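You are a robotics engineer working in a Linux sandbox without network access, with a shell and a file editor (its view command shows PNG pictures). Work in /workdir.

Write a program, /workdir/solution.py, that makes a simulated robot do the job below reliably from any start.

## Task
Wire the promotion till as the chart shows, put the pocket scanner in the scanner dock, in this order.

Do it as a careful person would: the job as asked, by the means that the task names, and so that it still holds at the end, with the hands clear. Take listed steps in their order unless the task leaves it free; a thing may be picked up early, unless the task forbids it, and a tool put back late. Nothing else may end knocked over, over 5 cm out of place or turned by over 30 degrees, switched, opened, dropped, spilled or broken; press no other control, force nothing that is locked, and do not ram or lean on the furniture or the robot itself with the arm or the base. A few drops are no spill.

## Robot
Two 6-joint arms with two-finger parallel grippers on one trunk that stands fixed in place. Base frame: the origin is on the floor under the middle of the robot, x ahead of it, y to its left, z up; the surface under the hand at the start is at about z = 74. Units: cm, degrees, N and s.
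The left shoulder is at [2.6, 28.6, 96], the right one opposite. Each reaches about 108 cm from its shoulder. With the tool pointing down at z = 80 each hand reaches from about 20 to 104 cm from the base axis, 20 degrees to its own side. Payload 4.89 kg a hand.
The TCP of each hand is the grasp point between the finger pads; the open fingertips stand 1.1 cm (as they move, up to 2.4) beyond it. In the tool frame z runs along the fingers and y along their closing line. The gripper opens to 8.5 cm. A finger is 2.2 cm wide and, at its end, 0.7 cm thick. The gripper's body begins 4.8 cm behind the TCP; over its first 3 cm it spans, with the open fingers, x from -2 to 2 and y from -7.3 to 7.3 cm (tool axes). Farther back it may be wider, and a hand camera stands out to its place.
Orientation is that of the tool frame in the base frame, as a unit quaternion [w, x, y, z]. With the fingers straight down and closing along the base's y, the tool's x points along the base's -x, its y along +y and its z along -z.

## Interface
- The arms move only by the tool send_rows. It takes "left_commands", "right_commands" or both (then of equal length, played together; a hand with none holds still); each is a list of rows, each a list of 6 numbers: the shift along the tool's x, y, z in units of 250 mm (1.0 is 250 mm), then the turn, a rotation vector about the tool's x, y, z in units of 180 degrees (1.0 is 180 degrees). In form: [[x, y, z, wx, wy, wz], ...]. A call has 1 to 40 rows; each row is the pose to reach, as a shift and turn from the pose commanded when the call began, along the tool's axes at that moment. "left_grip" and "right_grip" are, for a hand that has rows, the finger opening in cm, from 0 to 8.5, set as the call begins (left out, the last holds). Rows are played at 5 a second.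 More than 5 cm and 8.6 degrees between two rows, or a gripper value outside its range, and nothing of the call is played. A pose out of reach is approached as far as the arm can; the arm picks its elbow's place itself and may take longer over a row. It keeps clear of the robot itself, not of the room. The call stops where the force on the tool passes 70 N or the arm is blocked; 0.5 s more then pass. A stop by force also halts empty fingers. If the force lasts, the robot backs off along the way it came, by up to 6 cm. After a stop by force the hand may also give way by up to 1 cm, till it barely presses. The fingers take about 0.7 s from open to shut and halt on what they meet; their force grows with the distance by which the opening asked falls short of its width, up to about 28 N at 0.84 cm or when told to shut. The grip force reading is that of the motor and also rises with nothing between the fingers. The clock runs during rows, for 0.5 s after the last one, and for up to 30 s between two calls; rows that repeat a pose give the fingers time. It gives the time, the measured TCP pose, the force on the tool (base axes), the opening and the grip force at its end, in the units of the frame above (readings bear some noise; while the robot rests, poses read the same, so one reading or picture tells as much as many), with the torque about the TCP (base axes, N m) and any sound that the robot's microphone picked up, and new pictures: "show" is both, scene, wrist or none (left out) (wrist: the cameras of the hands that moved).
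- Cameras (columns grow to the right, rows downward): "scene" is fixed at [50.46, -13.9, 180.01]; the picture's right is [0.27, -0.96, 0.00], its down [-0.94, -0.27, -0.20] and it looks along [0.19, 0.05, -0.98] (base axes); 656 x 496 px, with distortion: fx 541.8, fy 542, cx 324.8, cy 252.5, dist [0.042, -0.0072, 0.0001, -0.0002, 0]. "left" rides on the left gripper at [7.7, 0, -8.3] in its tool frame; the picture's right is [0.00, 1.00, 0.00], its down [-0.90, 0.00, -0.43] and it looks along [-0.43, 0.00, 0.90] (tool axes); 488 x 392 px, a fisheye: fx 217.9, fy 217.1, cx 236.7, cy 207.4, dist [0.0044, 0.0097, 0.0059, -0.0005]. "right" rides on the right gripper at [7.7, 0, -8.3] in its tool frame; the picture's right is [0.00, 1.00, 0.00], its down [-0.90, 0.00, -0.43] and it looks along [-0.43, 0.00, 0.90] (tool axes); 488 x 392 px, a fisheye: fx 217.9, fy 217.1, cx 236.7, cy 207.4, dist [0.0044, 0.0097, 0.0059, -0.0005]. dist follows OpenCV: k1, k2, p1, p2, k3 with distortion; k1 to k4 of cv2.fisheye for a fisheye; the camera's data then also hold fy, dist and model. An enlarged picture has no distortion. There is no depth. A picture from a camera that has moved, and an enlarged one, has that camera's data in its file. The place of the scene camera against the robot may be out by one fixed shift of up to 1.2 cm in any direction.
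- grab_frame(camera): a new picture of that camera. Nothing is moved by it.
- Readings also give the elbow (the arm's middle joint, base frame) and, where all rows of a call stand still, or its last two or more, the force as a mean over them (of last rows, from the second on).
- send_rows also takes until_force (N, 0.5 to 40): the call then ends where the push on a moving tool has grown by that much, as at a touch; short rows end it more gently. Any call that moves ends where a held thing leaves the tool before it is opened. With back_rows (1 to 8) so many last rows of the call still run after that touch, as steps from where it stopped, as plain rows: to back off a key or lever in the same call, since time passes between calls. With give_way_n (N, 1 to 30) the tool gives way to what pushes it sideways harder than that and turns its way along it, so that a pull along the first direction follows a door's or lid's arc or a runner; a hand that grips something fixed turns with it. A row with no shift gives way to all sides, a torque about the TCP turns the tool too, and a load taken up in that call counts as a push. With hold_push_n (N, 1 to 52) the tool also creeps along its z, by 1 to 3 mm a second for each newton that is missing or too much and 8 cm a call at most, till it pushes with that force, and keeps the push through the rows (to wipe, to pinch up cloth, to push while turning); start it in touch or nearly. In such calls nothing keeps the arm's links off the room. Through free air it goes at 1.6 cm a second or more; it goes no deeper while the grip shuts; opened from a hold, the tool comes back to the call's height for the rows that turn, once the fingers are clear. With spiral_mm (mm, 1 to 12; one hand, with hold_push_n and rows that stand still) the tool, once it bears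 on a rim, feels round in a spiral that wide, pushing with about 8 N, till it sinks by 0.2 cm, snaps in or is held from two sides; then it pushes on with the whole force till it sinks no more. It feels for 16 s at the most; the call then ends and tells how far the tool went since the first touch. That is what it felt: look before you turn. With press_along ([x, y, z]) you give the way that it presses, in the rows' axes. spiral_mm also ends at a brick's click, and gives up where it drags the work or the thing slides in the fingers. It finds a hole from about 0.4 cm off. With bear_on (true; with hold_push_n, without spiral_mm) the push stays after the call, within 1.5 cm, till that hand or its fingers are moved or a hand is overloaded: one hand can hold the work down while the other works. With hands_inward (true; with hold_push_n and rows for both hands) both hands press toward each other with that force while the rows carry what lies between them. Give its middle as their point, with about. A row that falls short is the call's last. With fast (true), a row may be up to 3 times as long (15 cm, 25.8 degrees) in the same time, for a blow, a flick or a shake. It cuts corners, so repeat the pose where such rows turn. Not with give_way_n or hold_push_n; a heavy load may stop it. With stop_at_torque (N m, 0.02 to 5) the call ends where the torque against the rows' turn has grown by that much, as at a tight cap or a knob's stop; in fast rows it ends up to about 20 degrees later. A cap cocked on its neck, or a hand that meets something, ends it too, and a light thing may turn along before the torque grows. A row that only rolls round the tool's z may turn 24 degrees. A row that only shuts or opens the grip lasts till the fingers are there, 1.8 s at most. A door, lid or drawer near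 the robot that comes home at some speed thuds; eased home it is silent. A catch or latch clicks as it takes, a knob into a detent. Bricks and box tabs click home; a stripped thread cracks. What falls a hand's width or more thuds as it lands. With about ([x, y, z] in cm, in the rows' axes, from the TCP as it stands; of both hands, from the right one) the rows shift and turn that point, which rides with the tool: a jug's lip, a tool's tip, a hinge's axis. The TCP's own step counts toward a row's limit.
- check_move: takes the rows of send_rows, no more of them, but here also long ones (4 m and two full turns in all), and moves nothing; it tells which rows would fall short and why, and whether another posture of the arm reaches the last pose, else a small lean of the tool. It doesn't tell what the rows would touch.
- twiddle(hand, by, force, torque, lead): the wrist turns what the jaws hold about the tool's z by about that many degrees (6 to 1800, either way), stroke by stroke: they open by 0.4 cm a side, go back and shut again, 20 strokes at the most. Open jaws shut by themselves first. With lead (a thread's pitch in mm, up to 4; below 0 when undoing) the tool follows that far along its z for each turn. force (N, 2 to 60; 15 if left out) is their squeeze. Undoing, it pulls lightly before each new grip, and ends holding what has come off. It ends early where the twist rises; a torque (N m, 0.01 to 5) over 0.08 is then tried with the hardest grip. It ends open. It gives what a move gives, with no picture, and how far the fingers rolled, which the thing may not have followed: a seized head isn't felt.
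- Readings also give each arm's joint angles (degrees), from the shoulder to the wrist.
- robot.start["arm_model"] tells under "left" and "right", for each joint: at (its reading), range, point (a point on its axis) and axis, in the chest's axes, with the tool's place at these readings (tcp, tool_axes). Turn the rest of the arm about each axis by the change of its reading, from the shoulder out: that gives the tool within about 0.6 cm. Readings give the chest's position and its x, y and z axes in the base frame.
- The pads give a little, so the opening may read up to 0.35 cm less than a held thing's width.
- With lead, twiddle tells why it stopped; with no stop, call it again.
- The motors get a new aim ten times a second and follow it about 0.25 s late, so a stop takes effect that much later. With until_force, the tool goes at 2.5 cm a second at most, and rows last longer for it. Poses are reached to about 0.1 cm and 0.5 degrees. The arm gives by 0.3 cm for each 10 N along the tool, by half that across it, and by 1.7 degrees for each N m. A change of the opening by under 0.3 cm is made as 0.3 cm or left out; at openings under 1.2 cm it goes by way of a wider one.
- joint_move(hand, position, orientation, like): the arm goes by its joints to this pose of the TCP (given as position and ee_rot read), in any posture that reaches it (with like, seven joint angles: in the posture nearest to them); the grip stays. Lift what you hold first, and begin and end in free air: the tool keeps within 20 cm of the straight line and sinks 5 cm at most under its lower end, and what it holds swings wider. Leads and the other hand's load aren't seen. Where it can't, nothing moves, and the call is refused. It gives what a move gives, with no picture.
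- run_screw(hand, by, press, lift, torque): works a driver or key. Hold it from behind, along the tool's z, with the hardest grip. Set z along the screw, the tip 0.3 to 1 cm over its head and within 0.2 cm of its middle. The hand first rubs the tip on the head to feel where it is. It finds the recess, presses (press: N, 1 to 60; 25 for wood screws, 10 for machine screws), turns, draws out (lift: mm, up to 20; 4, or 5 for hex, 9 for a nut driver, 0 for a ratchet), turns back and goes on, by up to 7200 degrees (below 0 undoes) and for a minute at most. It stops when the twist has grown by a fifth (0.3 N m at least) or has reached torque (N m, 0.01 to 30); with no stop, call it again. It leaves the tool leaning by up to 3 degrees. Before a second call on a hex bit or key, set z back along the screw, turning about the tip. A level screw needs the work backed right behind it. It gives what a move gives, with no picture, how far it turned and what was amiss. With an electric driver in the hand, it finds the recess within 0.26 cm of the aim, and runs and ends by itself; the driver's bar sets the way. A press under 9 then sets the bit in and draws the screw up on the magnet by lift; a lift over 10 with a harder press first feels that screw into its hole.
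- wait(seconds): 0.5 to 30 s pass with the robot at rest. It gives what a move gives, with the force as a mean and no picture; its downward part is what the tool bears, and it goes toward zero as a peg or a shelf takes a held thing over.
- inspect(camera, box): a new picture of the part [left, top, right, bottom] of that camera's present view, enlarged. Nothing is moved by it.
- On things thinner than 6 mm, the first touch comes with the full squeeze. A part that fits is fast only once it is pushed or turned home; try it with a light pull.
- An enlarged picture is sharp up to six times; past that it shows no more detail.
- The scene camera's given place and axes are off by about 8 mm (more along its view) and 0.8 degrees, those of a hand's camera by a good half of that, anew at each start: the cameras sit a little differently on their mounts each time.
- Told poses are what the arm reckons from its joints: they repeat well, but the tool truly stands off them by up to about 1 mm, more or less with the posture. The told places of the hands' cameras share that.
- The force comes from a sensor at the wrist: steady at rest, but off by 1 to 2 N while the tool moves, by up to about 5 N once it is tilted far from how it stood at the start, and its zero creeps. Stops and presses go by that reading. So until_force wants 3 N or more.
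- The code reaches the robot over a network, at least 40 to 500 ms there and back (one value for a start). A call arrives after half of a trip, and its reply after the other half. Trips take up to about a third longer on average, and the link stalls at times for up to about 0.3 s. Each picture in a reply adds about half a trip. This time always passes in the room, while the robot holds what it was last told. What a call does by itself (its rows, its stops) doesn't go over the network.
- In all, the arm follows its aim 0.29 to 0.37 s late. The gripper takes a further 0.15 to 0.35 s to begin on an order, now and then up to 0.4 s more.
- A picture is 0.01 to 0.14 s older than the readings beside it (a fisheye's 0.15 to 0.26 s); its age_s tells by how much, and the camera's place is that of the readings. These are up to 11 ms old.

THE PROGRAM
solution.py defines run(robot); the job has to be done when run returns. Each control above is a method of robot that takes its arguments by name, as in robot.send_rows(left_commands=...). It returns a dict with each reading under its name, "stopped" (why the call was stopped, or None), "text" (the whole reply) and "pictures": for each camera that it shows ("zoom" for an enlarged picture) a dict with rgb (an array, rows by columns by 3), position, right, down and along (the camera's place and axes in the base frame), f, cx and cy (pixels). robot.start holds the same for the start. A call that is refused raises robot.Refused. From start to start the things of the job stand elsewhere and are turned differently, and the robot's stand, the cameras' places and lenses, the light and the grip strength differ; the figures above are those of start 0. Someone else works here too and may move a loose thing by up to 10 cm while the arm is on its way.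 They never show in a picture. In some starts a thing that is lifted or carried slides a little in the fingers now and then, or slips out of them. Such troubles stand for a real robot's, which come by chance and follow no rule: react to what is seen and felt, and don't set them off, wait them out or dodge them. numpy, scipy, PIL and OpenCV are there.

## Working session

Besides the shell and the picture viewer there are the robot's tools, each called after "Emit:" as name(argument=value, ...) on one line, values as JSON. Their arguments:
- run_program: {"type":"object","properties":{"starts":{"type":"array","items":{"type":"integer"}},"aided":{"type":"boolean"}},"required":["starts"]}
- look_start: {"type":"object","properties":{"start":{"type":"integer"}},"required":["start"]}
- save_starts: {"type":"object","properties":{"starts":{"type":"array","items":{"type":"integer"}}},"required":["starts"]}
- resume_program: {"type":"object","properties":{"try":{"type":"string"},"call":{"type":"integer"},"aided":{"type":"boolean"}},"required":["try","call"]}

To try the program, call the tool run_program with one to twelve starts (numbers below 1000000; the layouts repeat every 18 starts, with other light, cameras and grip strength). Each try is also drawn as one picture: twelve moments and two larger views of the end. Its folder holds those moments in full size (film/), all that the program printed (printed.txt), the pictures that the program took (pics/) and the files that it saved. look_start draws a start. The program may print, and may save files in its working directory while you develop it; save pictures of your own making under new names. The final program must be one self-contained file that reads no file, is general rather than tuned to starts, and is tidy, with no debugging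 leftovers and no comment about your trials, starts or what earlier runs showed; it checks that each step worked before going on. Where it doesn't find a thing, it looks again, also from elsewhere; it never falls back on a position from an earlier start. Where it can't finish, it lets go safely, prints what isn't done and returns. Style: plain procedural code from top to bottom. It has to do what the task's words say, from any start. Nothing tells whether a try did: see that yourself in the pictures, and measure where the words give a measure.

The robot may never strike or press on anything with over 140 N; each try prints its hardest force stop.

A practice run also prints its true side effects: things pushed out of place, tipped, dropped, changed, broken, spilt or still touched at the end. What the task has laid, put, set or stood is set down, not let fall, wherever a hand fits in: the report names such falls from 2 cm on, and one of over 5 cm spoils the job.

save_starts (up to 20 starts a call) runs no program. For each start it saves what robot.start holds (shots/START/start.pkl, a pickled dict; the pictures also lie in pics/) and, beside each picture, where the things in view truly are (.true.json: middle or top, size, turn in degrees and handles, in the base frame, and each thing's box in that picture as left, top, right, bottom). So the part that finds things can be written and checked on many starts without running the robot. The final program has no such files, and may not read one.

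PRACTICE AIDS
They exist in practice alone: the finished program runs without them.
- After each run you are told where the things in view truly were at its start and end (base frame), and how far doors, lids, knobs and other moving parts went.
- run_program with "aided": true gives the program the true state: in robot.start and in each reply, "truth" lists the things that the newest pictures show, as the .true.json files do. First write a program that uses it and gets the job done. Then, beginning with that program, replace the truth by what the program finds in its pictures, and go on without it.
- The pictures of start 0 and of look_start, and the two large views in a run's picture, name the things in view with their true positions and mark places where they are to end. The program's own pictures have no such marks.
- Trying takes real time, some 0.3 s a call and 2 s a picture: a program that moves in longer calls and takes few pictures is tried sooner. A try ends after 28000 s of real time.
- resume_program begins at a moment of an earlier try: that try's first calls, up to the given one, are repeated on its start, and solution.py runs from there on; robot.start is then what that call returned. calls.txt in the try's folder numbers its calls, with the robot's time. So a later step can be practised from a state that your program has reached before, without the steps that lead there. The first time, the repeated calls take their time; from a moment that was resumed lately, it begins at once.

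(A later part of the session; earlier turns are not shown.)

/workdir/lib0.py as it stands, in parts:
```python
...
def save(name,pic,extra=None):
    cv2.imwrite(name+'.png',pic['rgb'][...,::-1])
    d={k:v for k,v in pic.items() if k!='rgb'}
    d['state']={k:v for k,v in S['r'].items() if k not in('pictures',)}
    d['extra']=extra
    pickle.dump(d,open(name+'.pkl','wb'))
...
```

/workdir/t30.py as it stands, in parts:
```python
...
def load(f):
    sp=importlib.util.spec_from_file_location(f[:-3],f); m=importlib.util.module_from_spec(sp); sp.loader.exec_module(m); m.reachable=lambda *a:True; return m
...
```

```bash
cd /workdir/runs; cat 020_start1014/pics/005_zoom.json; echo; cat > /tmp/seq.py <<'E'
import sys,json,glob,os
import numpy as np
def seq(d):
    calls=[l.split() for l in open(d+'/calls.txt')]
    names=[c[3] for c in calls]
    files=sorted(f for f in glob.glob(d+'/pics/*.json') if not os.path.basename(f).startswith('000') and 'true' not in f)
    k=0;out=[];pre=''
    for i,n in enumerate(names):
        if n in('inspect','grab_frame'):
            j=json.load(open(files[k])); 
            out.append((i+1,float(calls[i][1]),pre,n,os.path.basename(files[k]),np.round(j['position'],1),np.round(j['along'],2),round(j['f'])));k+=1;pre=''
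        else: pre+={'send_rows':'s','check_move':'c'}.get(n,'?')
    return out
if __name__=='__main__':
    for o in seq(sys.argv[1]): print(*o)
E
python3 /tmp/seq.py 020_start1023
```

```text
{"position": [52.84, -19.94, 95.41], "right": [-0.0001, 1.0, -0.0001], "down": [0.4939, 0.0002, 0.8695], "along": [0.8695, 0.0001, -0.4939], "f": 459.4, "cx": 245.8, "cy": 208.1, "age_s": 0.23}
3 5.8 ss inspect 004_zoom.json [52.8 -1.8 95.3] [ 0.87 -0.   -0.49] 459
5 9.9 s inspect 006_zoom.json [ 52.9 -20.   95.4] [ 0.87  0.   -0.49] 459
7 14.0 s inspect 009_zoom.json [ 52.8 -38.   95.4] [ 0.87  0.   -0.49] 459
9 19.1 s inspect 012_zoom.json [53.2 12.  95.4] [ 0.87  0.01 -0.49] 459
11 23.2 s inspect 014_zoom.json [53.1 32.  95.4] [ 0.87 -0.   -0.49] 459
13 27.3 s inspect 017_zoom.json [53.  52.  95.4] [ 0.87 -0.   -0.49] 459
16 33.8 ss inspect 021_zoom.json [70.4 32.5 94.5] [ 0.65 -0.   -0.76] 1310
18 37.3 s inspect 023_zoom.json [73.9 22.8 94.5] [ 0.49  0.42 -0.76] 1310
20 40.4 s inspect 026_zoom.json [57.3 19.3 91.1] [ 0.83  0.39 -0.41] 1820
22 43.6 s inspect 028_zoom.json [ 63.2  32.3 102.9] [ 0.65  0.   -0.76] 1820
24 46.9 s inspect 031_zoom.json [57.3 45.4 91.2] [ 0.83 -0.38 -0.42] 1820
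26 50.0 s inspect 033_zoom.json [73.9 42.  94.5] [ 0.5  -0.42 -0.76] 1310
31 60.6 ssss inspect 040_zoom.json [71.   4.5 91. ] [ 0.71 -0.   -0.7 ] 1292
35 67.7 sss inspect 045_zoom.json [71.   8.7 91. ] [ 0.71  0.   -0.7 ] 1308
39 74.7 sss inspect 050_zoom.json [71.  12.8 91. ] [ 0.71 -0.   -0.7 ] 1294
43 81.8 sss inspect 055_zoom.json [71.  16.9 91. ] [ 0.71 -0.   -0.7 ] 1294
47 88.8 sss inspect 060_zoom.json [71.  21.2 91.1] [ 0.71 -0.   -0.7 ] 1292
51 96.0 sss inspect 065_zoom.json [71.  32.4 91. ] [ 0.71 -0.01 -0.7 ] 1292
55 103.3 sss inspect 070_zoom.json [71.  43.3 91. ] [ 0.71  0.   -0.7 ] 1292
59 110.5 sss inspect 075_zoom.json [71.1 53.9 91. ] [ 0.71  0.   -0.7 ] 1292
62 117.1 ss inspect 079_zoom.json [70.3 -8.8 94.6] [ 0.65  0.   -0.76] 1310
64 120.5 s inspect 081_zoom.json [ 73.6 -18.3  94.5] [ 0.5   0.41 -0.76] 1313
66 123.7 s inspect 084_zoom.json [ 57.1 -21.9  91.2] [ 0.82  0.39 -0.42] 1820
68 127.0 s inspect 086_zoom.json [ 63.1  -8.9 102.9] [ 0.65  0.   -0.76] 1820
70 130.2 s inspect 089_zoom.json [57.   4.3 91.2] [ 0.82 -0.39 -0.41] 1820
72 133.3 s inspect 091_zoom.json [73.8  0.8 94.4] [ 0.49 -0.42 -0.76] 1313
76 141.0 sss inspect 096_zoom.json [ 70.9 -24.2  91. ] [ 0.71  0.   -0.7 ] 1327
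80 148.6 sss inspect 101_zoom.json [70.9 -8.7 91.1] [ 0.71  0.   -0.7 ] 1333
83 153.8 ss grab_frame 104_right.json [ 68.1 -16.4 106.1] [ 0.65  0.   -0.76] 218
85 156.9 s inspect 107_zoom.json [ 58.3 -25.1 100.8] [ 0.62 -0.29 -0.73] 837
87 160.5 s inspect 109_zoom.json [ 58.3 -42.5 100.8] [ 0.63  0.29 -0.73] 828
91 169.8 css inspect 114_zoom.json [ 69.3 -40.   94. ] [ 0.59  0.39 -0.7 ] 582
94 177.2 ss inspect 118_zoom.json [ 69.3 -40.   86.5] [ 0.59  0.4  -0.7 ] 408
99 190.7 ssss inspect 124_zoom.json [ 85.2 -39.3  89.9] [ 0.72 -0.01 -0.7 ] 408
105 203.1 sssss grab_frame 131_right.json [ 76.  -39.5 106. ] [ 0.65  0.   -0.76] 218
107 206.1 s inspect 133_zoom.json [ 75.9 -31.  100.8] [ 0.63 -0.28 -0.72] 832
109 209.5 s inspect 136_zoom.json [ 76.  -48.1 100.8] [ 0.63  0.29 -0.72] 828
111 213.1 s grab_frame 138_right.json [ 73.  -24.4 100.8] [ 0.58  0.   -0.81] 218
113 216.4 s grab_frame 140_right.json [ 73.   -9.3 100.8] [ 0.58 -0.   -0.82] 218
117 227.7 sss grab_frame 145_left.json [ 73.2   4.6 100.8] [ 0.58  0.   -0.81] 218
119 230.6 s grab_frame 147_left.json [ 73.2   8.8 100.8] [ 0.58 -0.   -0.81] 218
121 233.5 s grab_frame 150_left.json [ 73.2  13.1 100.9] [ 0.58  0.   -0.82] 218
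123 236.4 s grab_frame 152_left.json [ 73.2  17.2 100.8] [ 0.58 -0.   -0.81] 218
125 239.2 s grab_frame 154_left.json [ 73.1  21.4 100.9] [ 0.58  0.01 -0.82] 218
127 242.3 s grab_frame 156_left.json [ 73.3  32.7 100.8] [ 0.58  0.   -0.82] 218
129 245.4 s grab_frame 158_left.json [ 73.2  43.5 100.8] [ 0.58  0.   -0.82] 218
131 248.4 s grab_frame 161_left.json [ 73.3  54.1 100.7] [ 0.58  0.   -0.82] 218
134 255.3 ss inspect 164_zoom.json [71.9 13.1 91. ] [ 0.72  0.   -0.7 ] 1292
137 260.1 ss grab_frame 167_left.json [ 73.2  13.  100.7] [ 0.58 -0.   -0.81] 218
141 265.5 css inspect 172_zoom.json [70.6 13.4 91.8] [ 0.64  0.09 -0.76] 1261
144 268.8 cs inspect 175_zoom.json [70.7 13.6 85.9] [ 0.64  0.08 -0.76] 972
153 284.4 csssssss inspect 185_zoom.json [71.  13.  85.1] [ 0.65  0.   -0.76] 1081
163 307.9 sssssssss inspect 196_zoom.json [71.8 13.1 92.3] [ 0.65 -0.   -0.76] 1462
167 317.2 sss inspect 201_zoom.json [72.  54.1 91. ] [ 0.72 -0.   -0.7 ] 1290
170 322.0 ss grab_frame 204_left.json [ 73.2  54.  100.8] [ 0.58  0.   -0.81] 218
174 327.6 css inspect 209_zoom.json [65.4 52.8 91.8] [ 0.63  0.18 -0.76] 1252
177 331.0 cs inspect 212_zoom.json [65.3 53.3 85.8] [ 0.63  0.13 -0.77] 967
184 343.0 csssss inspect 219_zoom.json [71.1 54.1 85.2] [ 0.65  0.   -0.76] 1076
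194 366.7 sssssssss inspect 231_zoom.json [71.8 54.1 92.2] [ 0.65 -0.   -0.76] 1462
198 375.6 sss inspect 235_zoom.json [72.1 21.4 91.1] [ 0.71  0.   -0.7 ] 1292
201 380.5 ss grab_frame 238_left.json [ 73.1  21.5 100.8] [ 0.58 -0.   -0.81] 218
205 386.1 css inspect 243_zoom.json [65.2 20.7 91.7] [ 0.63  0.17 -0.76] 1261
208 389.4 cs inspect 246_zoom.json [65.  21.4 85.8] [ 0.64  0.12 -0.76] 973
217 405.1 csssssss inspect 256_zoom.json [70.9 21.4 85.2] [ 0.65  0.   -0.76] 1082
227 429.3 sssssssss inspect 267_zoom.json [71.8 21.5 92.2] [ 0.65 -0.   -0.76] 1462
231 436.5 sss inspect 271_zoom.json [72.  32.6 91. ] [ 0.71 -0.   -0.7 ] 1290
234 441.2 ss grab_frame 274_left.json [ 73.2  32.5 100.8] [ 0.57  0.   -0.82] 218
238 447.7 css inspect 278_zoom.json [68.9 26.4 91.7] [ 0.39  0.52 -0.76] 1254
241 451.1 cs inspect 282_zoom.json [68.7 26.7 85.9] [ 0.41  0.49 -0.77] 967
248 464.1 csssss inspect 289_zoom.json [70.8 32.7 85.2] [ 0.65 -0.01 -0.76] 1079
257 486.5 ssssssss inspect 299_zoom.json [71.8 32.6 92.3] [ 0.65 -0.   -0.76] 1462
262 498.6 ssss inspect 304_zoom.json [71.4 -9.4 91. ] [ 0.72  0.01 -0.7 ] 1327
265 503.4 ss grab_frame 308_right.json [ 73.   -9.3 100.8] [ 0.58  0.   -0.82] 218
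269 508.9 css inspect 312_zoom.json [ 67.4 -11.   91.8] [ 0.64  0.09 -0.76] 1296
272 512.1 cs inspect 315_zoom.json [ 67.4 -11.1  85.7] [ 0.65  0.09 -0.76] 995
279 524.1 csssss inspect 322_zoom.json [70.7 -9.2 85.2] [ 0.65 -0.01 -0.76] 1115
289 547.5 sssssssss inspect 333_zoom.json [71.3 -9.3 92.2] [ 0.65 -0.   -0.76] 1506
294 560.6 ssss inspect 339_zoom.json [72.   4.6 91. ] [ 0.71 -0.   -0.7 ] 1292
297 565.4 ss grab_frame 342_left.json [ 73.2   4.6 100.8] [ 0.58  0.   -0.81] 218
301 571.2 css inspect 346_zoom.json [66.6  0.3 91.7] [ 0.6   0.25 -0.76] 1261
304 574.6 cs inspect 349_zoom.json [66.7  0.5 85.8] [ 0.6   0.24 -0.77] 972
311 586.5 csssss inspect 356_zoom.json [71.2  4.7 85.1] [ 0.65 -0.   -0.76] 1079
320 607.7 ssssssss inspect 366_zoom.json [71.7  4.6 92.2] [ 0.65  0.   -0.76] 1462
324 616.2 sss inspect 370_zoom.json [71.9 43.5 91. ] [ 0.71  0.   -0.7 ] 1292
327 621.0 ss grab_frame 374_left.json [ 73.1  43.5 100.8] [ 0.58 -0.   -0.81] 218
331 626.5 css inspect 378_zoom.json [71.6 44.9 91.7] [ 0.63 -0.17 -0.76] 1246
334 629.8 cs inspect 381_zoom.json [71.5 44.9 85.7] [ 0.63 -0.17 -0.76] 968
341 641.9 csssss inspect 388_zoom.json [71.1 43.6 85. ] [ 0.65 -0.   -0.76] 1081
351 665.2 sssssssss inspect 399_zoom.json [71.8 43.6 92.2] [ 0.65 -0.   -0.76] 1462
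355 673.2 sss inspect 403_zoom.json [71.9 17.3 91. ] [ 0.71  0.   -0.7 ] 1308
358 678.0 ss grab_frame 406_left.json [ 73.2  17.3 100.8] [ 0.58 -0.   -0.82] 218
362 683.4 css inspect 410_zoom.json [65.  19.4 91.8] [ 0.64 -0.08 -0.76] 1254
365 686.9 cs inspect 413_zoom.json [65.2 20.  85.9] [ 0.62 -0.12 -0.77] 967
372 699.1 csssss inspect 421_zoom.json [71.2 17.4 85. ] [ 0.65 -0.   -0.76] 1076
382 722.4 sssssssss inspect 431_zoom.json [71.8 17.2 92.2] [ 0.65  0.   -0.76] 1462
387 734.6 ssss inspect 437_zoom.json [ 71.4 -24.4  91. ] [ 0.71 -0.   -0.7 ] 1325
390 739.4 ss grab_frame 440_right.json [ 72.9 -24.3 100.8] [ 0.58 -0.   -0.81] 218
395 745.3 ccss inspect 445_zoom.json [ 75.2 -35.7  90. ] [ 0.74  0.2  -0.64] 1219
399 749.1 ccs inspect 449_zoom.json [ 75.3 -36.   84.2] [ 0.73  0.22 -0.65] 991
409 766.7 ccsssssss inspect 459_zoom.json [ 69.4 -24.2  83.4] [ 0.77 -0.   -0.64] 1135
419 790.5 sssssssss inspect 470_zoom.json [ 71.3 -24.3  92.2] [ 0.65 -0.   -0.76] 1482
424 802.8 ssss inspect 475_zoom.json [71.9  8.9 91. ] [ 0.72 -0.   -0.7 ] 1292
427 807.7 ss grab_frame 478_left.json [ 73.2   8.9 100.8] [ 0.58 -0.   -0.82] 218
431 813.9 css inspect 483_zoom.json [71.2  3.4 91.7] [ 0.51 -0.4  -0.76] 1261
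434 817.6 cs inspect 486_zoom.json [70.9  2.8 86.2] [ 0.52 -0.34 -0.79] 977
443 834.7 csssssss inspect 495_zoom.json [71.3  9.  85.1] [ 0.65 -0.01 -0.76] 1079
452 856.7 ssssssss inspect 505_zoom.json [71.9  8.8 92.2] [ 0.65 -0.   -0.76] 1441
456 865.6 sss inspect 509_zoom.json [71.9 54.1 92.2] [ 0.65 -0.   -0.76] 1462
460 873.1 sss inspect 513_zoom.json [71.8 43.6 92.2] [ 0.65 -0.   -0.76] 1462
464 880.3 sss inspect 517_zoom.json [71.9 32.5 92.2] [ 0.65  0.   -0.76] 1462
468 887.5 sss inspect 521_zoom.json [71.8 21.4 92.2] [ 0.65  0.   -0.76] 1462
472 894.5 sss inspect 525_zoom.json [71.8 17.2 92.3] [ 0.65  0.   -0.76] 1462
476 901.6 sss inspect 530_zoom.json [71.8 13.  92.2] [ 0.65  0.   -0.76] 1462
480 909.0 sss inspect 534_zoom.json [71.8  8.9 92.2] [ 0.65 -0.   -0.76] 1462
484 916.0 sss inspect 538_zoom.json [71.8  4.6 92.2] [ 0.65  0.   -0.76] 1462
489 929.4 ssss inspect 543_zoom.json [71.3 -9.4 92.3] [ 0.65  0.01 -0.76] 1482
493 936.8 sss inspect 547_zoom.json [ 71.3 -24.2  92.2] [ 0.65 -0.01 -0.76] 1506
496 942.2 ss grab_frame 550_right.json [ 76.1 -39.5 105.9] [ 0.65  0.01 -0.76] 218
498 945.1 s inspect 552_zoom.json [ 76.1 -30.8 100.8] [ 0.62 -0.29 -0.73] 832
500 948.6 s inspect 554_zoom.json [ 76.  -48.2 100.8] [ 0.62  0.28 -0.73] 829
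504 954.5 css inspect 559_zoom.json [ 85.3 -39.2  94. ] [ 0.71 -0.01 -0.7 ] 580
509 967.4 ssss inspect 564_zoom.json [ 80.  -32.3  89.2] [ 0.71 -0.01 -0.7 ] 407
512 974.0 ss inspect 567_zoom.json [ 80.1 -24.2  95.2] [ 0.71 -0.01 -0.7 ] 407
518 988.5 sssss inspect 573_zoom.json [ 72.8 -16.2 101.9] [ 0.63 -0.29 -0.72] 877
520 992.0 s inspect 575_zoom.json [ 72.9 -32.5 102. ] [ 0.62  0.29 -0.73] 882
```

```bash
cd /workdir/runs; cat > /tmp/anom.py <<'E'
import sys,glob
sys.path.insert(0,'/tmp')
from seq import seq
def kind(o):
    n,f,p=o[3],o[7],o[5]
    if n=='grab_frame': return 'W' if p[2]<104 else 'X'
    if f<480: return 'h' if o[0]>20 else '.'
    if f<620: return 'p'
    if f<900: return 'S'
    if f>1700: return 'k'
    if p[2]<88: return 'L' if 'c' in o[2] and o[2].count('s')<=1 else 'H'
    if 'c' in o[2]: return 'U'
    return 'C' if f>1400 else 'm'
for d in sorted(glob.glob('020*')+glob.glob('021*')):
    print(d[4:],''.join(kind(o) for o in seq(d)))
E
python3 /tmp/anom.py
```

```text
start1008 ......mmkkkmmmmmmmmmkkkmmmmmXSSphhXSSWWWWWWWWWWmWULHCmWULHCmWULHCmWULHCmWULHCmWULHCmWULHCmWULHCmWULHCmWULHCCCCCCCCCCCXSSphhSS
start1009 ......mmkkkmmmmmmmmmmmkkkmmmXSSphhXSSWWWWWWWWWWmWULHCmWULHCmWULHCmWULHCmWULHCmWULHCmWULHCmWULHCmWULHCmWULHCCCCCCCCCCCXSSphhSS
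start1012 ......mmkkkmmmmmmmmmmmkkkmmmmXSSShhXSSWWWWWWWWWWmWULHCmWULHCmWULHCmWULHCmWULHCmWULHCmWULHCmWULHCmWULHCmWULHCCCCCCCCCCCXSSShhmm
start1014 .........hhhmmkkkmmmmmmmmmmmkkkmmmkkkmmmXSSphhXSSWWWWWWWWWWmWULHCmWULHCmWULHCmWULHCmWULHCmWULHCmWULHCmWULHCmWULHCmWULHCCCCCCCCCCCXSSphhSS
start1015 ......mmkkkmmmmmmmmmmkkkmmmmXSSWWWWWWWWWWmWULHCmWULHCmWULHCmWULHCmWULHCmWULHCmWULHCmWULHCmWULHCmWULHCCCCCCCCCCCXSSphhSS
start1018 ......mmkkkmmmmmmmmmmmkkkmmmXSSphhXSSWWWWWWWWWWmWULHCmWULHCmWULHCmWULHCmWULHCCmWULHCmWULHCmWULHCmWULHCmWULHCmWULHCCCCCCCCCCCXSSphhSS
start1019 ......mmkkkmmmmmmmmmmkkkmmmmXSSphhXSSWWWWWWWWWWmWULHCmWULHCmWULHCmWULHCCmWULHCmWULHCmWULHCmWULHCmWULHCmWULHCmWULHCCCCCCCCCCCXSSphhSS
start1020 ......mmkkkmmmmmmmmmmmkkkmmmXSSShhXSSWWWWWWWWWWmWULHCmWULHCmWULHCmWULHCmWULHCmWULHCmWULHCmWULHCmWULHCmWULHCCCCCCCCCCCXSSphhSS
start1022 ......mmkkkmmmmmmmmmkkkmmmmmXSSphhXSSWWWWWWWWWWmWULHCmWULHCmWULHCmWULHCmWULHCmWULHCmWULHCmWULHCmWULHCmWULHCCCCCCCCCCCXSSphhSS
start1023 ......mmkkkmmmmmmmmmmmkkkmmmXSSphhXSSWWWWWWWWWWmWULHCmWULHCmWULHCmWULHCmWULHCmWULHCmWULHCmWULHCmWULHCmWULHCCCCCCCCCCCXSSphhSS
start1024 ......mmkkkmmmmmmmmmmkkkmmmmXSSphhXSSWWWWWWWWWWmWULHCmWULHCmWULHCmWULHCmWULHCmWULHCmWULHCmWULHCmWULHCmWULHCCCCCCCCCCCXSSphhSS
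start1025 ......mmkkkmmmmmmmmmmmkkkmmmXSSShhXSSWWWWWWWWWWmWULHCmWULHCmWULHCmWULHCmWULHCmWULHCmWULHCmWULHCmWULHCmWULHCCCCCCCCCCCXSSphhSS
start1999 ......mmkkkmmmmmmmmmmmkkkmmmXSSphhXSSWWWWWWWWWWmWULHCmWULHCmWULHCmWULHCmWULHCmWULHCmWULHCmWULHCmWULHCmWULHCCCCCCCCCCCXSSphhSS
start2000 ......mmkkkmmmmmmmmmmmkkkmmmXSSphhXSSWWWWWWWWWWCWULHCmWULHCCWULHCmWULHCmWULHCmWULHCmWULHCmWULHCmWULHCmWULHCCCCCCCCCCCXSSphhmS
start2001 ......mmkkkmmmmmmmmmmmmkkkmmXSSphhXSSWWWWWWWWWWmWULHCmWULHCmWULHCmWULHCmWULHCmWULHCmWULHCmWULHCmWULHCmWULHCCCCCCCCCCCXSSphhSS
start2003 ......mmkkkmmmmmmmmmmkkkmmmmXSSphhXSSWWWWWWWWWWmWULHCmWULHCmWULHCmWULHCmWULHCmWULHCmWULHCmWULHCmWULHCmWULHCCCCCCCCCCCXSSphhSS
start2006 ......mmkkkmmmmmmmmmmmkkkmmmXSSphhXSSWWWWWWWWWWWmWULHCmWULHCmWULHCmWULHCCmWULHCmWULHCmWULHCmWULHCmWULHCmWWULHCmWULHCCCCCCCCCCCXSSphhSS
start2007 ......mmkkkmmmmmmmmmmmmkkkmmXSSphhXSSWWWWWWWWWWmWULHCmWULHCmWULHCmWULHCmWULHCmWULHCmWULHCmWULHCmWULHCmWULHCCCCCCCCCCCXSSphhSm
start2008 ......mmkkkmmmmmmmmmmmkkkmmmXSSphhXSSWWWWWWWWWWmWULHCmWULHCmWULHCmWULHCmWULHmmWULHCmWULHCmWULHCmWULHCmWULUWULHmCCmCCmCmCCXSSphhSS
start2010 ......mmkkkmmmmmmmmmmmkkkmmCmXSSSppXSSWWWWWWWWWWmWULHCmWULHCmWULHCmWULHCmWULHCmWULHCmWULHCmWULHCmWULHCmWULHCCCCCCCCCCCXSSphhmm
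start2011 ......mmkkkmmmmmmmmmmkkkmmmmXSSphhXSSWWWWWWWWWWmWULHCmWULHCmWULHCmWULHCmWULHCmWULHCCmWULHCmWULHCmWULHCmWULHCmWULHCCCCCCCCCCCXSSphhSS
start2013 ......mmkkkmmmmmmmmmmmkkkmmmXSSphhXSSWWWWWWWWWWmWULHCmWULHCmWULHCmWULHCmWULHCmWULHCmWULHCmWULHCmWULHCmWULHCCCCCCCCCCCXSSphhSS
start2015 ......mmkkkmmmmmmmmmmmkkkmmmXSSphhXSSWWWWWWWWWWmWULHCmWULHCmWULHCmWULHCmWULHCmWULHCmWULHCmWULHCmWULHCmWULHCCCCCCCCCCCXSSphhSS
start2024 ......mmkkkmmmmmmmmmmmkkkmmmXSSphhXSSWWWWWWWWWWWmWULHCmWULHCmWULHCmWULHCmWULHCmWULHCmWULHCmWULHCmWWULHCmWULHCCCCCCCCCCCXSSphhSS
```

```bash
cd /workdir/runs; cat > /tmp/show.py <<'E'
import sys,re
sys.path.insert(0,'/tmp')
from seq import seq
from PIL import Image,ImageDraw
def kind(o):
    n,f,p=o[3],o[7],o[5]
    if n=='grab_frame': return 'W' if p[2]<104 else 'X'
    if f<480: return 'h' if o[0]>20 else '.'
    if f<620: return 'p'
    if f<900: return 'S'
    if f>1700: return 'k'
    if p[2]<88: return 'L' if 'c' in o[2] and o[2].count('s')<=1 else 'H'
    if 'c' in o[2]: return 'U'
    return 'C' if f>1400 else 'm'
rows=[]
for d,pat,off,n in (('020_start1018','LHCCmW',0,6),('020_start1019','LHCCmW',0,6),('021_start2006','LHCCmW',0,6),('021_start2011','LHCCmW',0,6),('021_start2008','WULUWU',0,6)):
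    s=seq(d);k=''.join(map(kind,s));i=k.index(pat)+off
    print(d)
    for o in s[i-2:i+n+5]: print('  ',kind(o),*o)
    row=Image.new('RGB',(300*n,260),'white')
    for j,o in enumerate(s[i:i+n]):
        im=Image.open(f'{d}/pics/'+o[4].replace('.json','.png')).convert('RGB').resize((300,260))
        ImageDraw.Draw(im).text((3,3),f'{d[9:]} {kind(o)} {o[0]}',fill=(255,0,255))
        row.paste(im,(300*j,0))
    rows.append(row)
M=Image.new('RGB',(1800,260*len(rows)))
for i,r in enumerate(rows): M.paste(r,(0,260*i))
M.save('/workdir/v/retries.png')
E
python3 /tmp/show.py
```

```text
020_start1018
   W 269 443.2 ss grab_frame 310_left.json [ 72.8  22.1 100.8] [ 0.58 -0.   -0.81] 218
   U 273 447.4 css inspect 315_zoom.json [69.4 23.7 91.7] [ 0.65  0.   -0.76] 1226
   L 276 449.8 cs inspect 318_zoom.json [69.2 23.8 85.8] [ 0.65 -0.01 -0.76] 943
   H 285 463.1 csssssss inspect 327_zoom.json [70.9 21.9 85.2] [ 0.65  0.01 -0.76] 1030
   C 296 486.6 ssssssssss inspect 339_zoom.json [71.4 22.1 92.2] [ 0.65 -0.   -0.76] 1419
   C 300 493.1 sss inspect 343_zoom.json [71.5 16.1 91. ] [ 0.65  0.3  -0.7 ] 1419
   m 304 499.5 sss inspect 348_zoom.json [71.6 22.  91.1] [ 0.71 -0.   -0.7 ] 1265
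   W 307 503.5 ss grab_frame 351_left.json [ 72.8  22.2 100.9] [ 0.58 -0.   -0.81] 218
   U 311 508.3 css inspect 355_zoom.json [69.1 22.  91.8] [ 0.65 -0.   -0.76] 1241
   L 314 511.0 cs inspect 358_zoom.json [69.  21.8 85.7] [ 0.65  0.01 -0.76] 941
   H 321 521.1 csssss inspect 365_zoom.json [70.9 22.  85.1] [ 0.65  0.   -0.76] 1026
   C 330 540.0 ssssssss inspect 375_zoom.json [71.6 22.  92.3] [ 0.64  0.   -0.76] 1439
   m 334 547.0 sss inspect 379_zoom.json [71.6 48.3 91. ] [ 0.71 -0.   -0.7 ] 1267
020_start1019
   W 230 387.6 ss grab_frame 268_right.json [ 67.9 -14.7 100.8] [ 0.58 -0.   -0.81] 218
   U 234 392.5 css inspect 273_zoom.json [ 61.5 -10.1  91.8] [ 0.6  -0.25 -0.76] 1267
   L 237 395.2 cs inspect 276_zoom.json [ 61.4 -10.1  85.7] [ 0.61 -0.25 -0.75] 969
   H 244 405.5 csssss inspect 283_zoom.json [ 65.9 -14.6  85.2] [ 0.65 -0.   -0.76] 1082
   C 255 429.9 ssssssssss inspect 295_zoom.json [ 66.6 -14.8  92.3] [ 0.64  0.   -0.77] 1459
   C 259 436.4 sss inspect 300_zoom.json [ 66.7 -20.7  91.1] [ 0.64  0.31 -0.7 ] 1482
   m 263 442.9 sss inspect 304_zoom.json [ 66.7 -14.8  91.1] [ 0.71  0.   -0.71] 1306
   W 266 447.2 ss grab_frame 307_right.json [ 67.9 -14.7 100.8] [ 0.58 -0.   -0.81] 218
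   U 270 451.8 css inspect 311_zoom.json [ 64.3 -13.1  91.8] [ 0.64 -0.08 -0.76] 1267
   L 273 454.3 cs inspect 314_zoom.json [ 64.3 -12.9  85.7] [ 0.65 -0.11 -0.75] 969
   H 280 464.4 csssss inspect 322_zoom.json [ 66.  -14.6  85.1] [ 0.65 -0.01 -0.76] 1068
   C 289 484.5 ssssssss inspect 331_zoom.json [ 66.6 -14.7  92.2] [ 0.65  0.   -0.76] 1462
   m 294 495.2 ssss inspect 337_zoom.json [66.6 27.6 91. ] [ 0.72  0.01 -0.7 ] 1292
021_start2006
   W 231 438.4 ss grab_frame 270_left.json [ 68.2  32.5 100.9] [ 0.58 -0.   -0.81] 218
   U 235 445.0 css inspect 275_zoom.json [63.5 27.  91.8] [ 0.46  0.46 -0.76] 1271
   L 238 448.6 cs inspect 278_zoom.json [63.1 27.4 85.7] [ 0.49  0.43 -0.76] 973
   H 245 461.2 csssss inspect 285_zoom.json [65.7 32.7 85.3] [ 0.65 -0.01 -0.76] 1095
   C 256 488.3 ssssssssss inspect 297_zoom.json [66.8 32.5 92.3] [ 0.65  0.01 -0.76] 1462
   C 260 496.0 sss inspect 302_zoom.json [66.8 26.4 91.1] [ 0.64  0.3  -0.7 ] 1462
   m 264 503.5 sss inspect 306_zoom.json [66.9 32.6 91. ] [ 0.71 -0.   -0.7 ] 1298
   W 267 508.4 ss grab_frame 309_left.json [ 68.1  32.5 100.8] [ 0.58 -0.   -0.81] 218
   U 271 514.2 css inspect 313_zoom.json [65.6 30.2 91.6] [ 0.63  0.17 -0.76] 1271
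   L 274 517.6 cs inspect 316_zoom.json [65.6 30.2 85.8] [ 0.63  0.17 -0.76] 973
   H 281 529.6 csssss inspect 324_zoom.json [65.8 32.6 85. ] [ 0.65 -0.   -0.76] 1074
   C 291 554.3 sssssssss inspect 335_zoom.json [66.7 32.6 92.2] [ 0.65 -0.   -0.76] 1462
   m 296 566.6 ssss inspect 340_zoom.json [66.6 -9.4 91.1] [ 0.71 -0.   -0.7 ] 1329
021_start2011
   W 295 471.5 ss grab_frame 338_left.json [ 72.8  16.4 100.8] [ 0.58  0.   -0.81] 218
   U 299 476.2 css inspect 343_zoom.json [68.8 19.7 91.8] [ 0.6  -0.25 -0.76] 1306
   L 302 478.8 cs inspect 346_zoom.json [68.6 19.9 85.5] [ 0.62 -0.26 -0.74] 996
   H 309 488.8 csssss inspect 353_zoom.json [70.5 16.4 85.2] [ 0.65  0.   -0.76] 1122
   C 321 514.0 sssssssssss inspect 366_zoom.json [71.5 16.4 92.2] [ 0.65 -0.   -0.76] 1509
   C 325 520.2 sss inspect 370_zoom.json [71.5 10.5 91. ] [ 0.65  0.3  -0.7 ] 1482
   m 329 526.4 sss inspect 374_zoom.json [71.6 16.5 91. ] [ 0.71  0.   -0.7 ] 1327
   W 332 530.4 ss grab_frame 378_left.json [ 72.9  16.5 100.8] [ 0.58 -0.   -0.81] 218
   U 336 534.9 css inspect 382_zoom.json [70.  18.8 91.8] [ 0.63 -0.17 -0.76] 1290
   L 339 537.5 cs inspect 385_zoom.json [69.8 19.  85.5] [ 0.64 -0.18 -0.74] 997
   H 346 547.3 csssss inspect 392_zoom.json [70.4 16.2 85.1] [ 0.65  0.01 -0.76] 1120
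   C 356 568.1 sssssssss inspect 403_zoom.json [71.5 16.4 92.3] [ 0.65 -0.   -0.76] 1509
   m 361 579.3 ssss inspect 408_zoom.json [ 71.8 -14.8  91.1] [ 0.71  0.   -0.7 ] 1261
021_start2008
   C 420 679.1 ssssssss inspect 470_zoom.json [71.6 59.  92.3] [ 0.65  0.   -0.76] 1419
   m 424 687.2 sss inspect 474_zoom.json [71.8 18.1 91.1] [ 0.71 -0.   -0.71] 1248
   W 427 691.2 ss grab_frame 477_left.json [ 73.   18.  100.7] [ 0.58  0.   -0.81] 218
   U 431 695.9 css inspect 481_zoom.json [64.1 13.  91.7] [ 0.6  -0.25 -0.76] 1224
   L 434 698.4 cs inspect 484_zoom.json [64.7 14.6 86.1] [ 0.53 -0.4  -0.74] 934
   U 443 713.1 csssssss inspect 494_zoom.json [71.6 18.  91.1] [ 0.72 -0.   -0.7 ] 1259
   W 446 717.1 ss grab_frame 497_left.json [ 73.   18.  100.9] [ 0.58 -0.   -0.81] 218
   U 450 722.7 css inspect 501_zoom.json [68.  16.  91.7] [ 0.39 -0.52 -0.76] 1228
   L 453 725.1 cs inspect 504_zoom.json [67.8 15.6 85.9] [ 0.4  -0.48 -0.78] 922
   H 462 740.2 csssssss inspect 513_zoom.json [71.  18.1 85.2] [ 0.65 -0.01 -0.76] 1025
   m 472 761.9 sssssssss inspect 524_zoom.json [71.6 18.  92.2] [ 0.65 -0.   -0.76] 1400
   C 476 770.0 sss inspect 528_zoom.json [71.7 59.  92.2] [ 0.65 -0.   -0.76] 1410
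   C 480 776.5 sss inspect 532_zoom.json [71.7 48.6 92.3] [ 0.65 -0.   -0.76] 1422
```

View /workdir/v/retries.png

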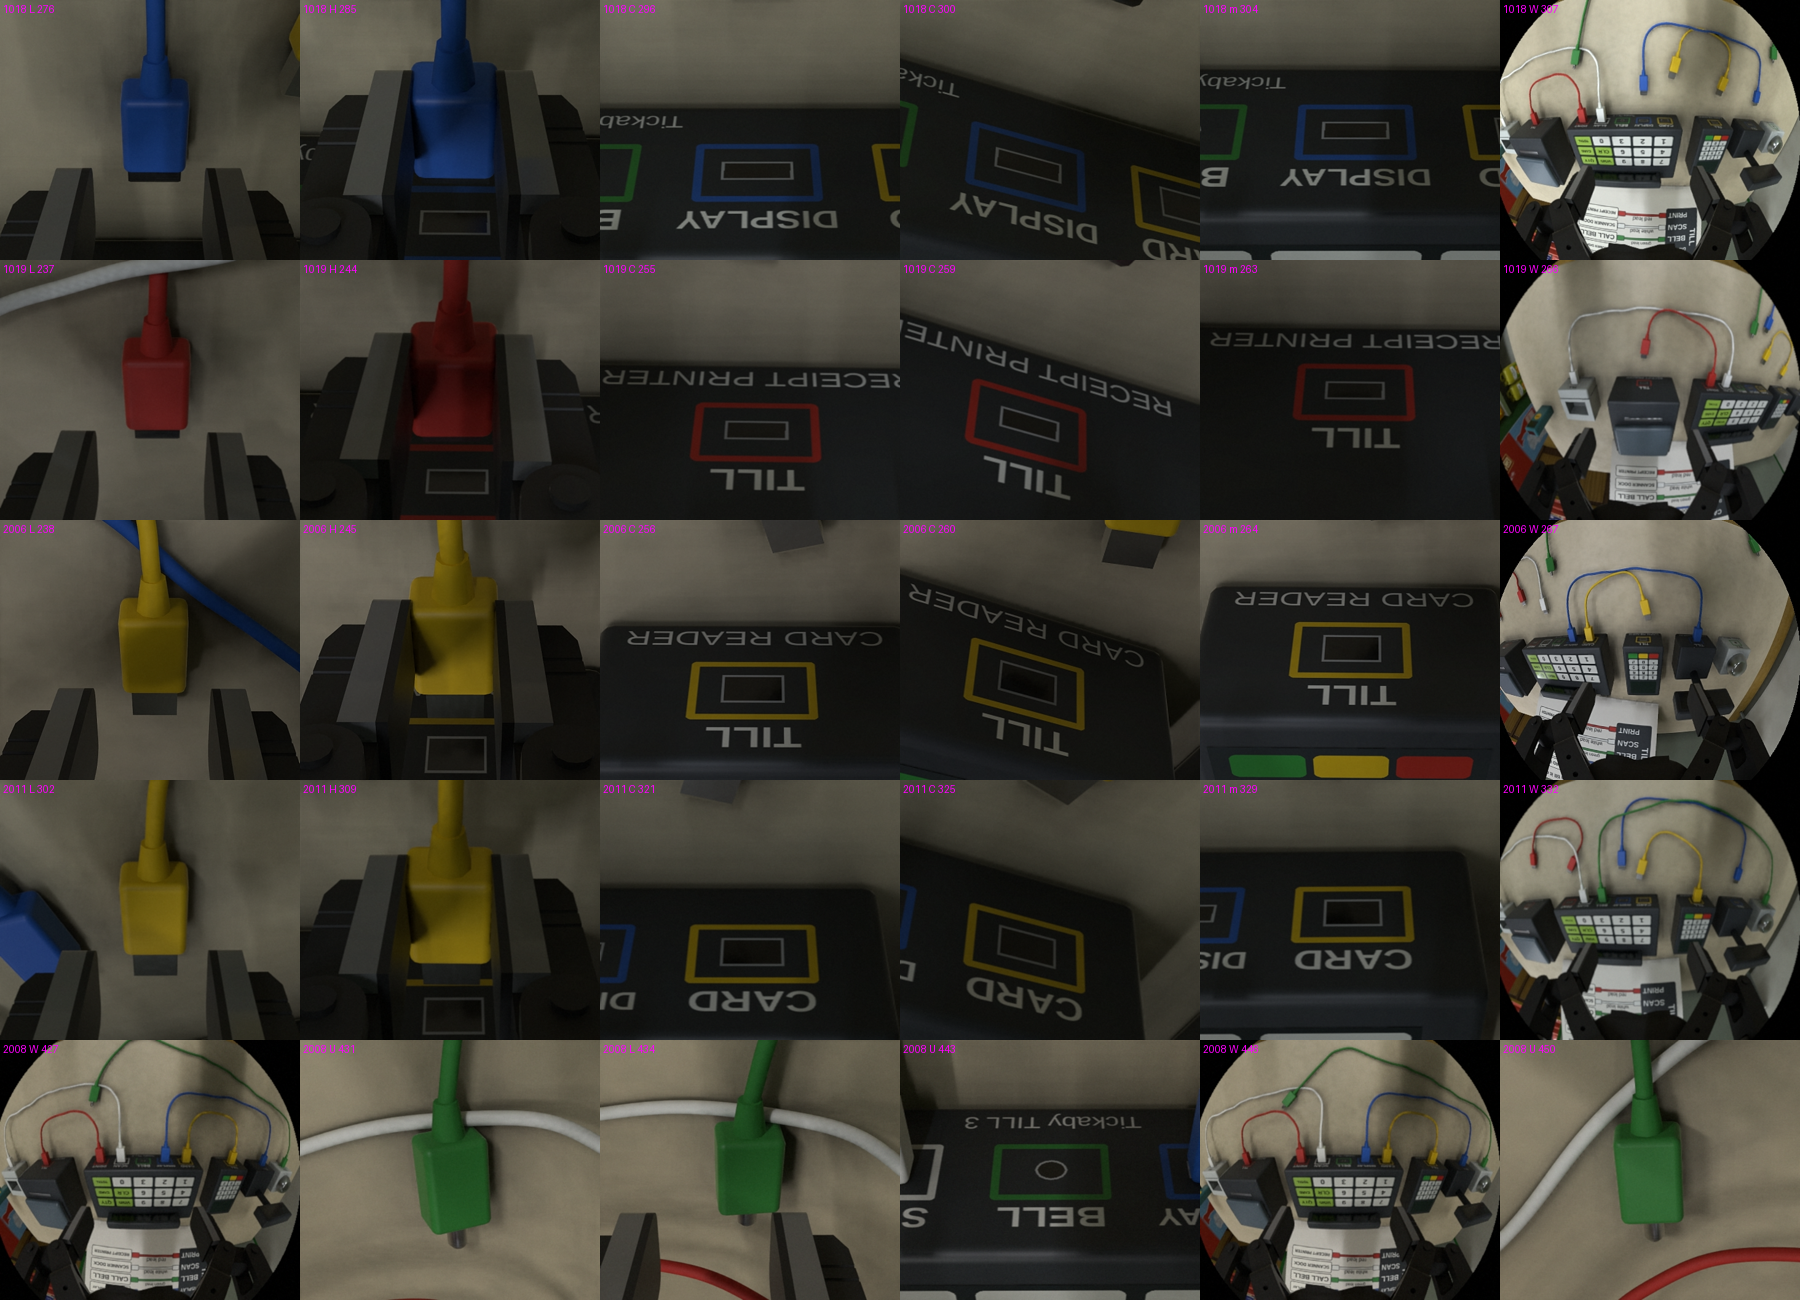

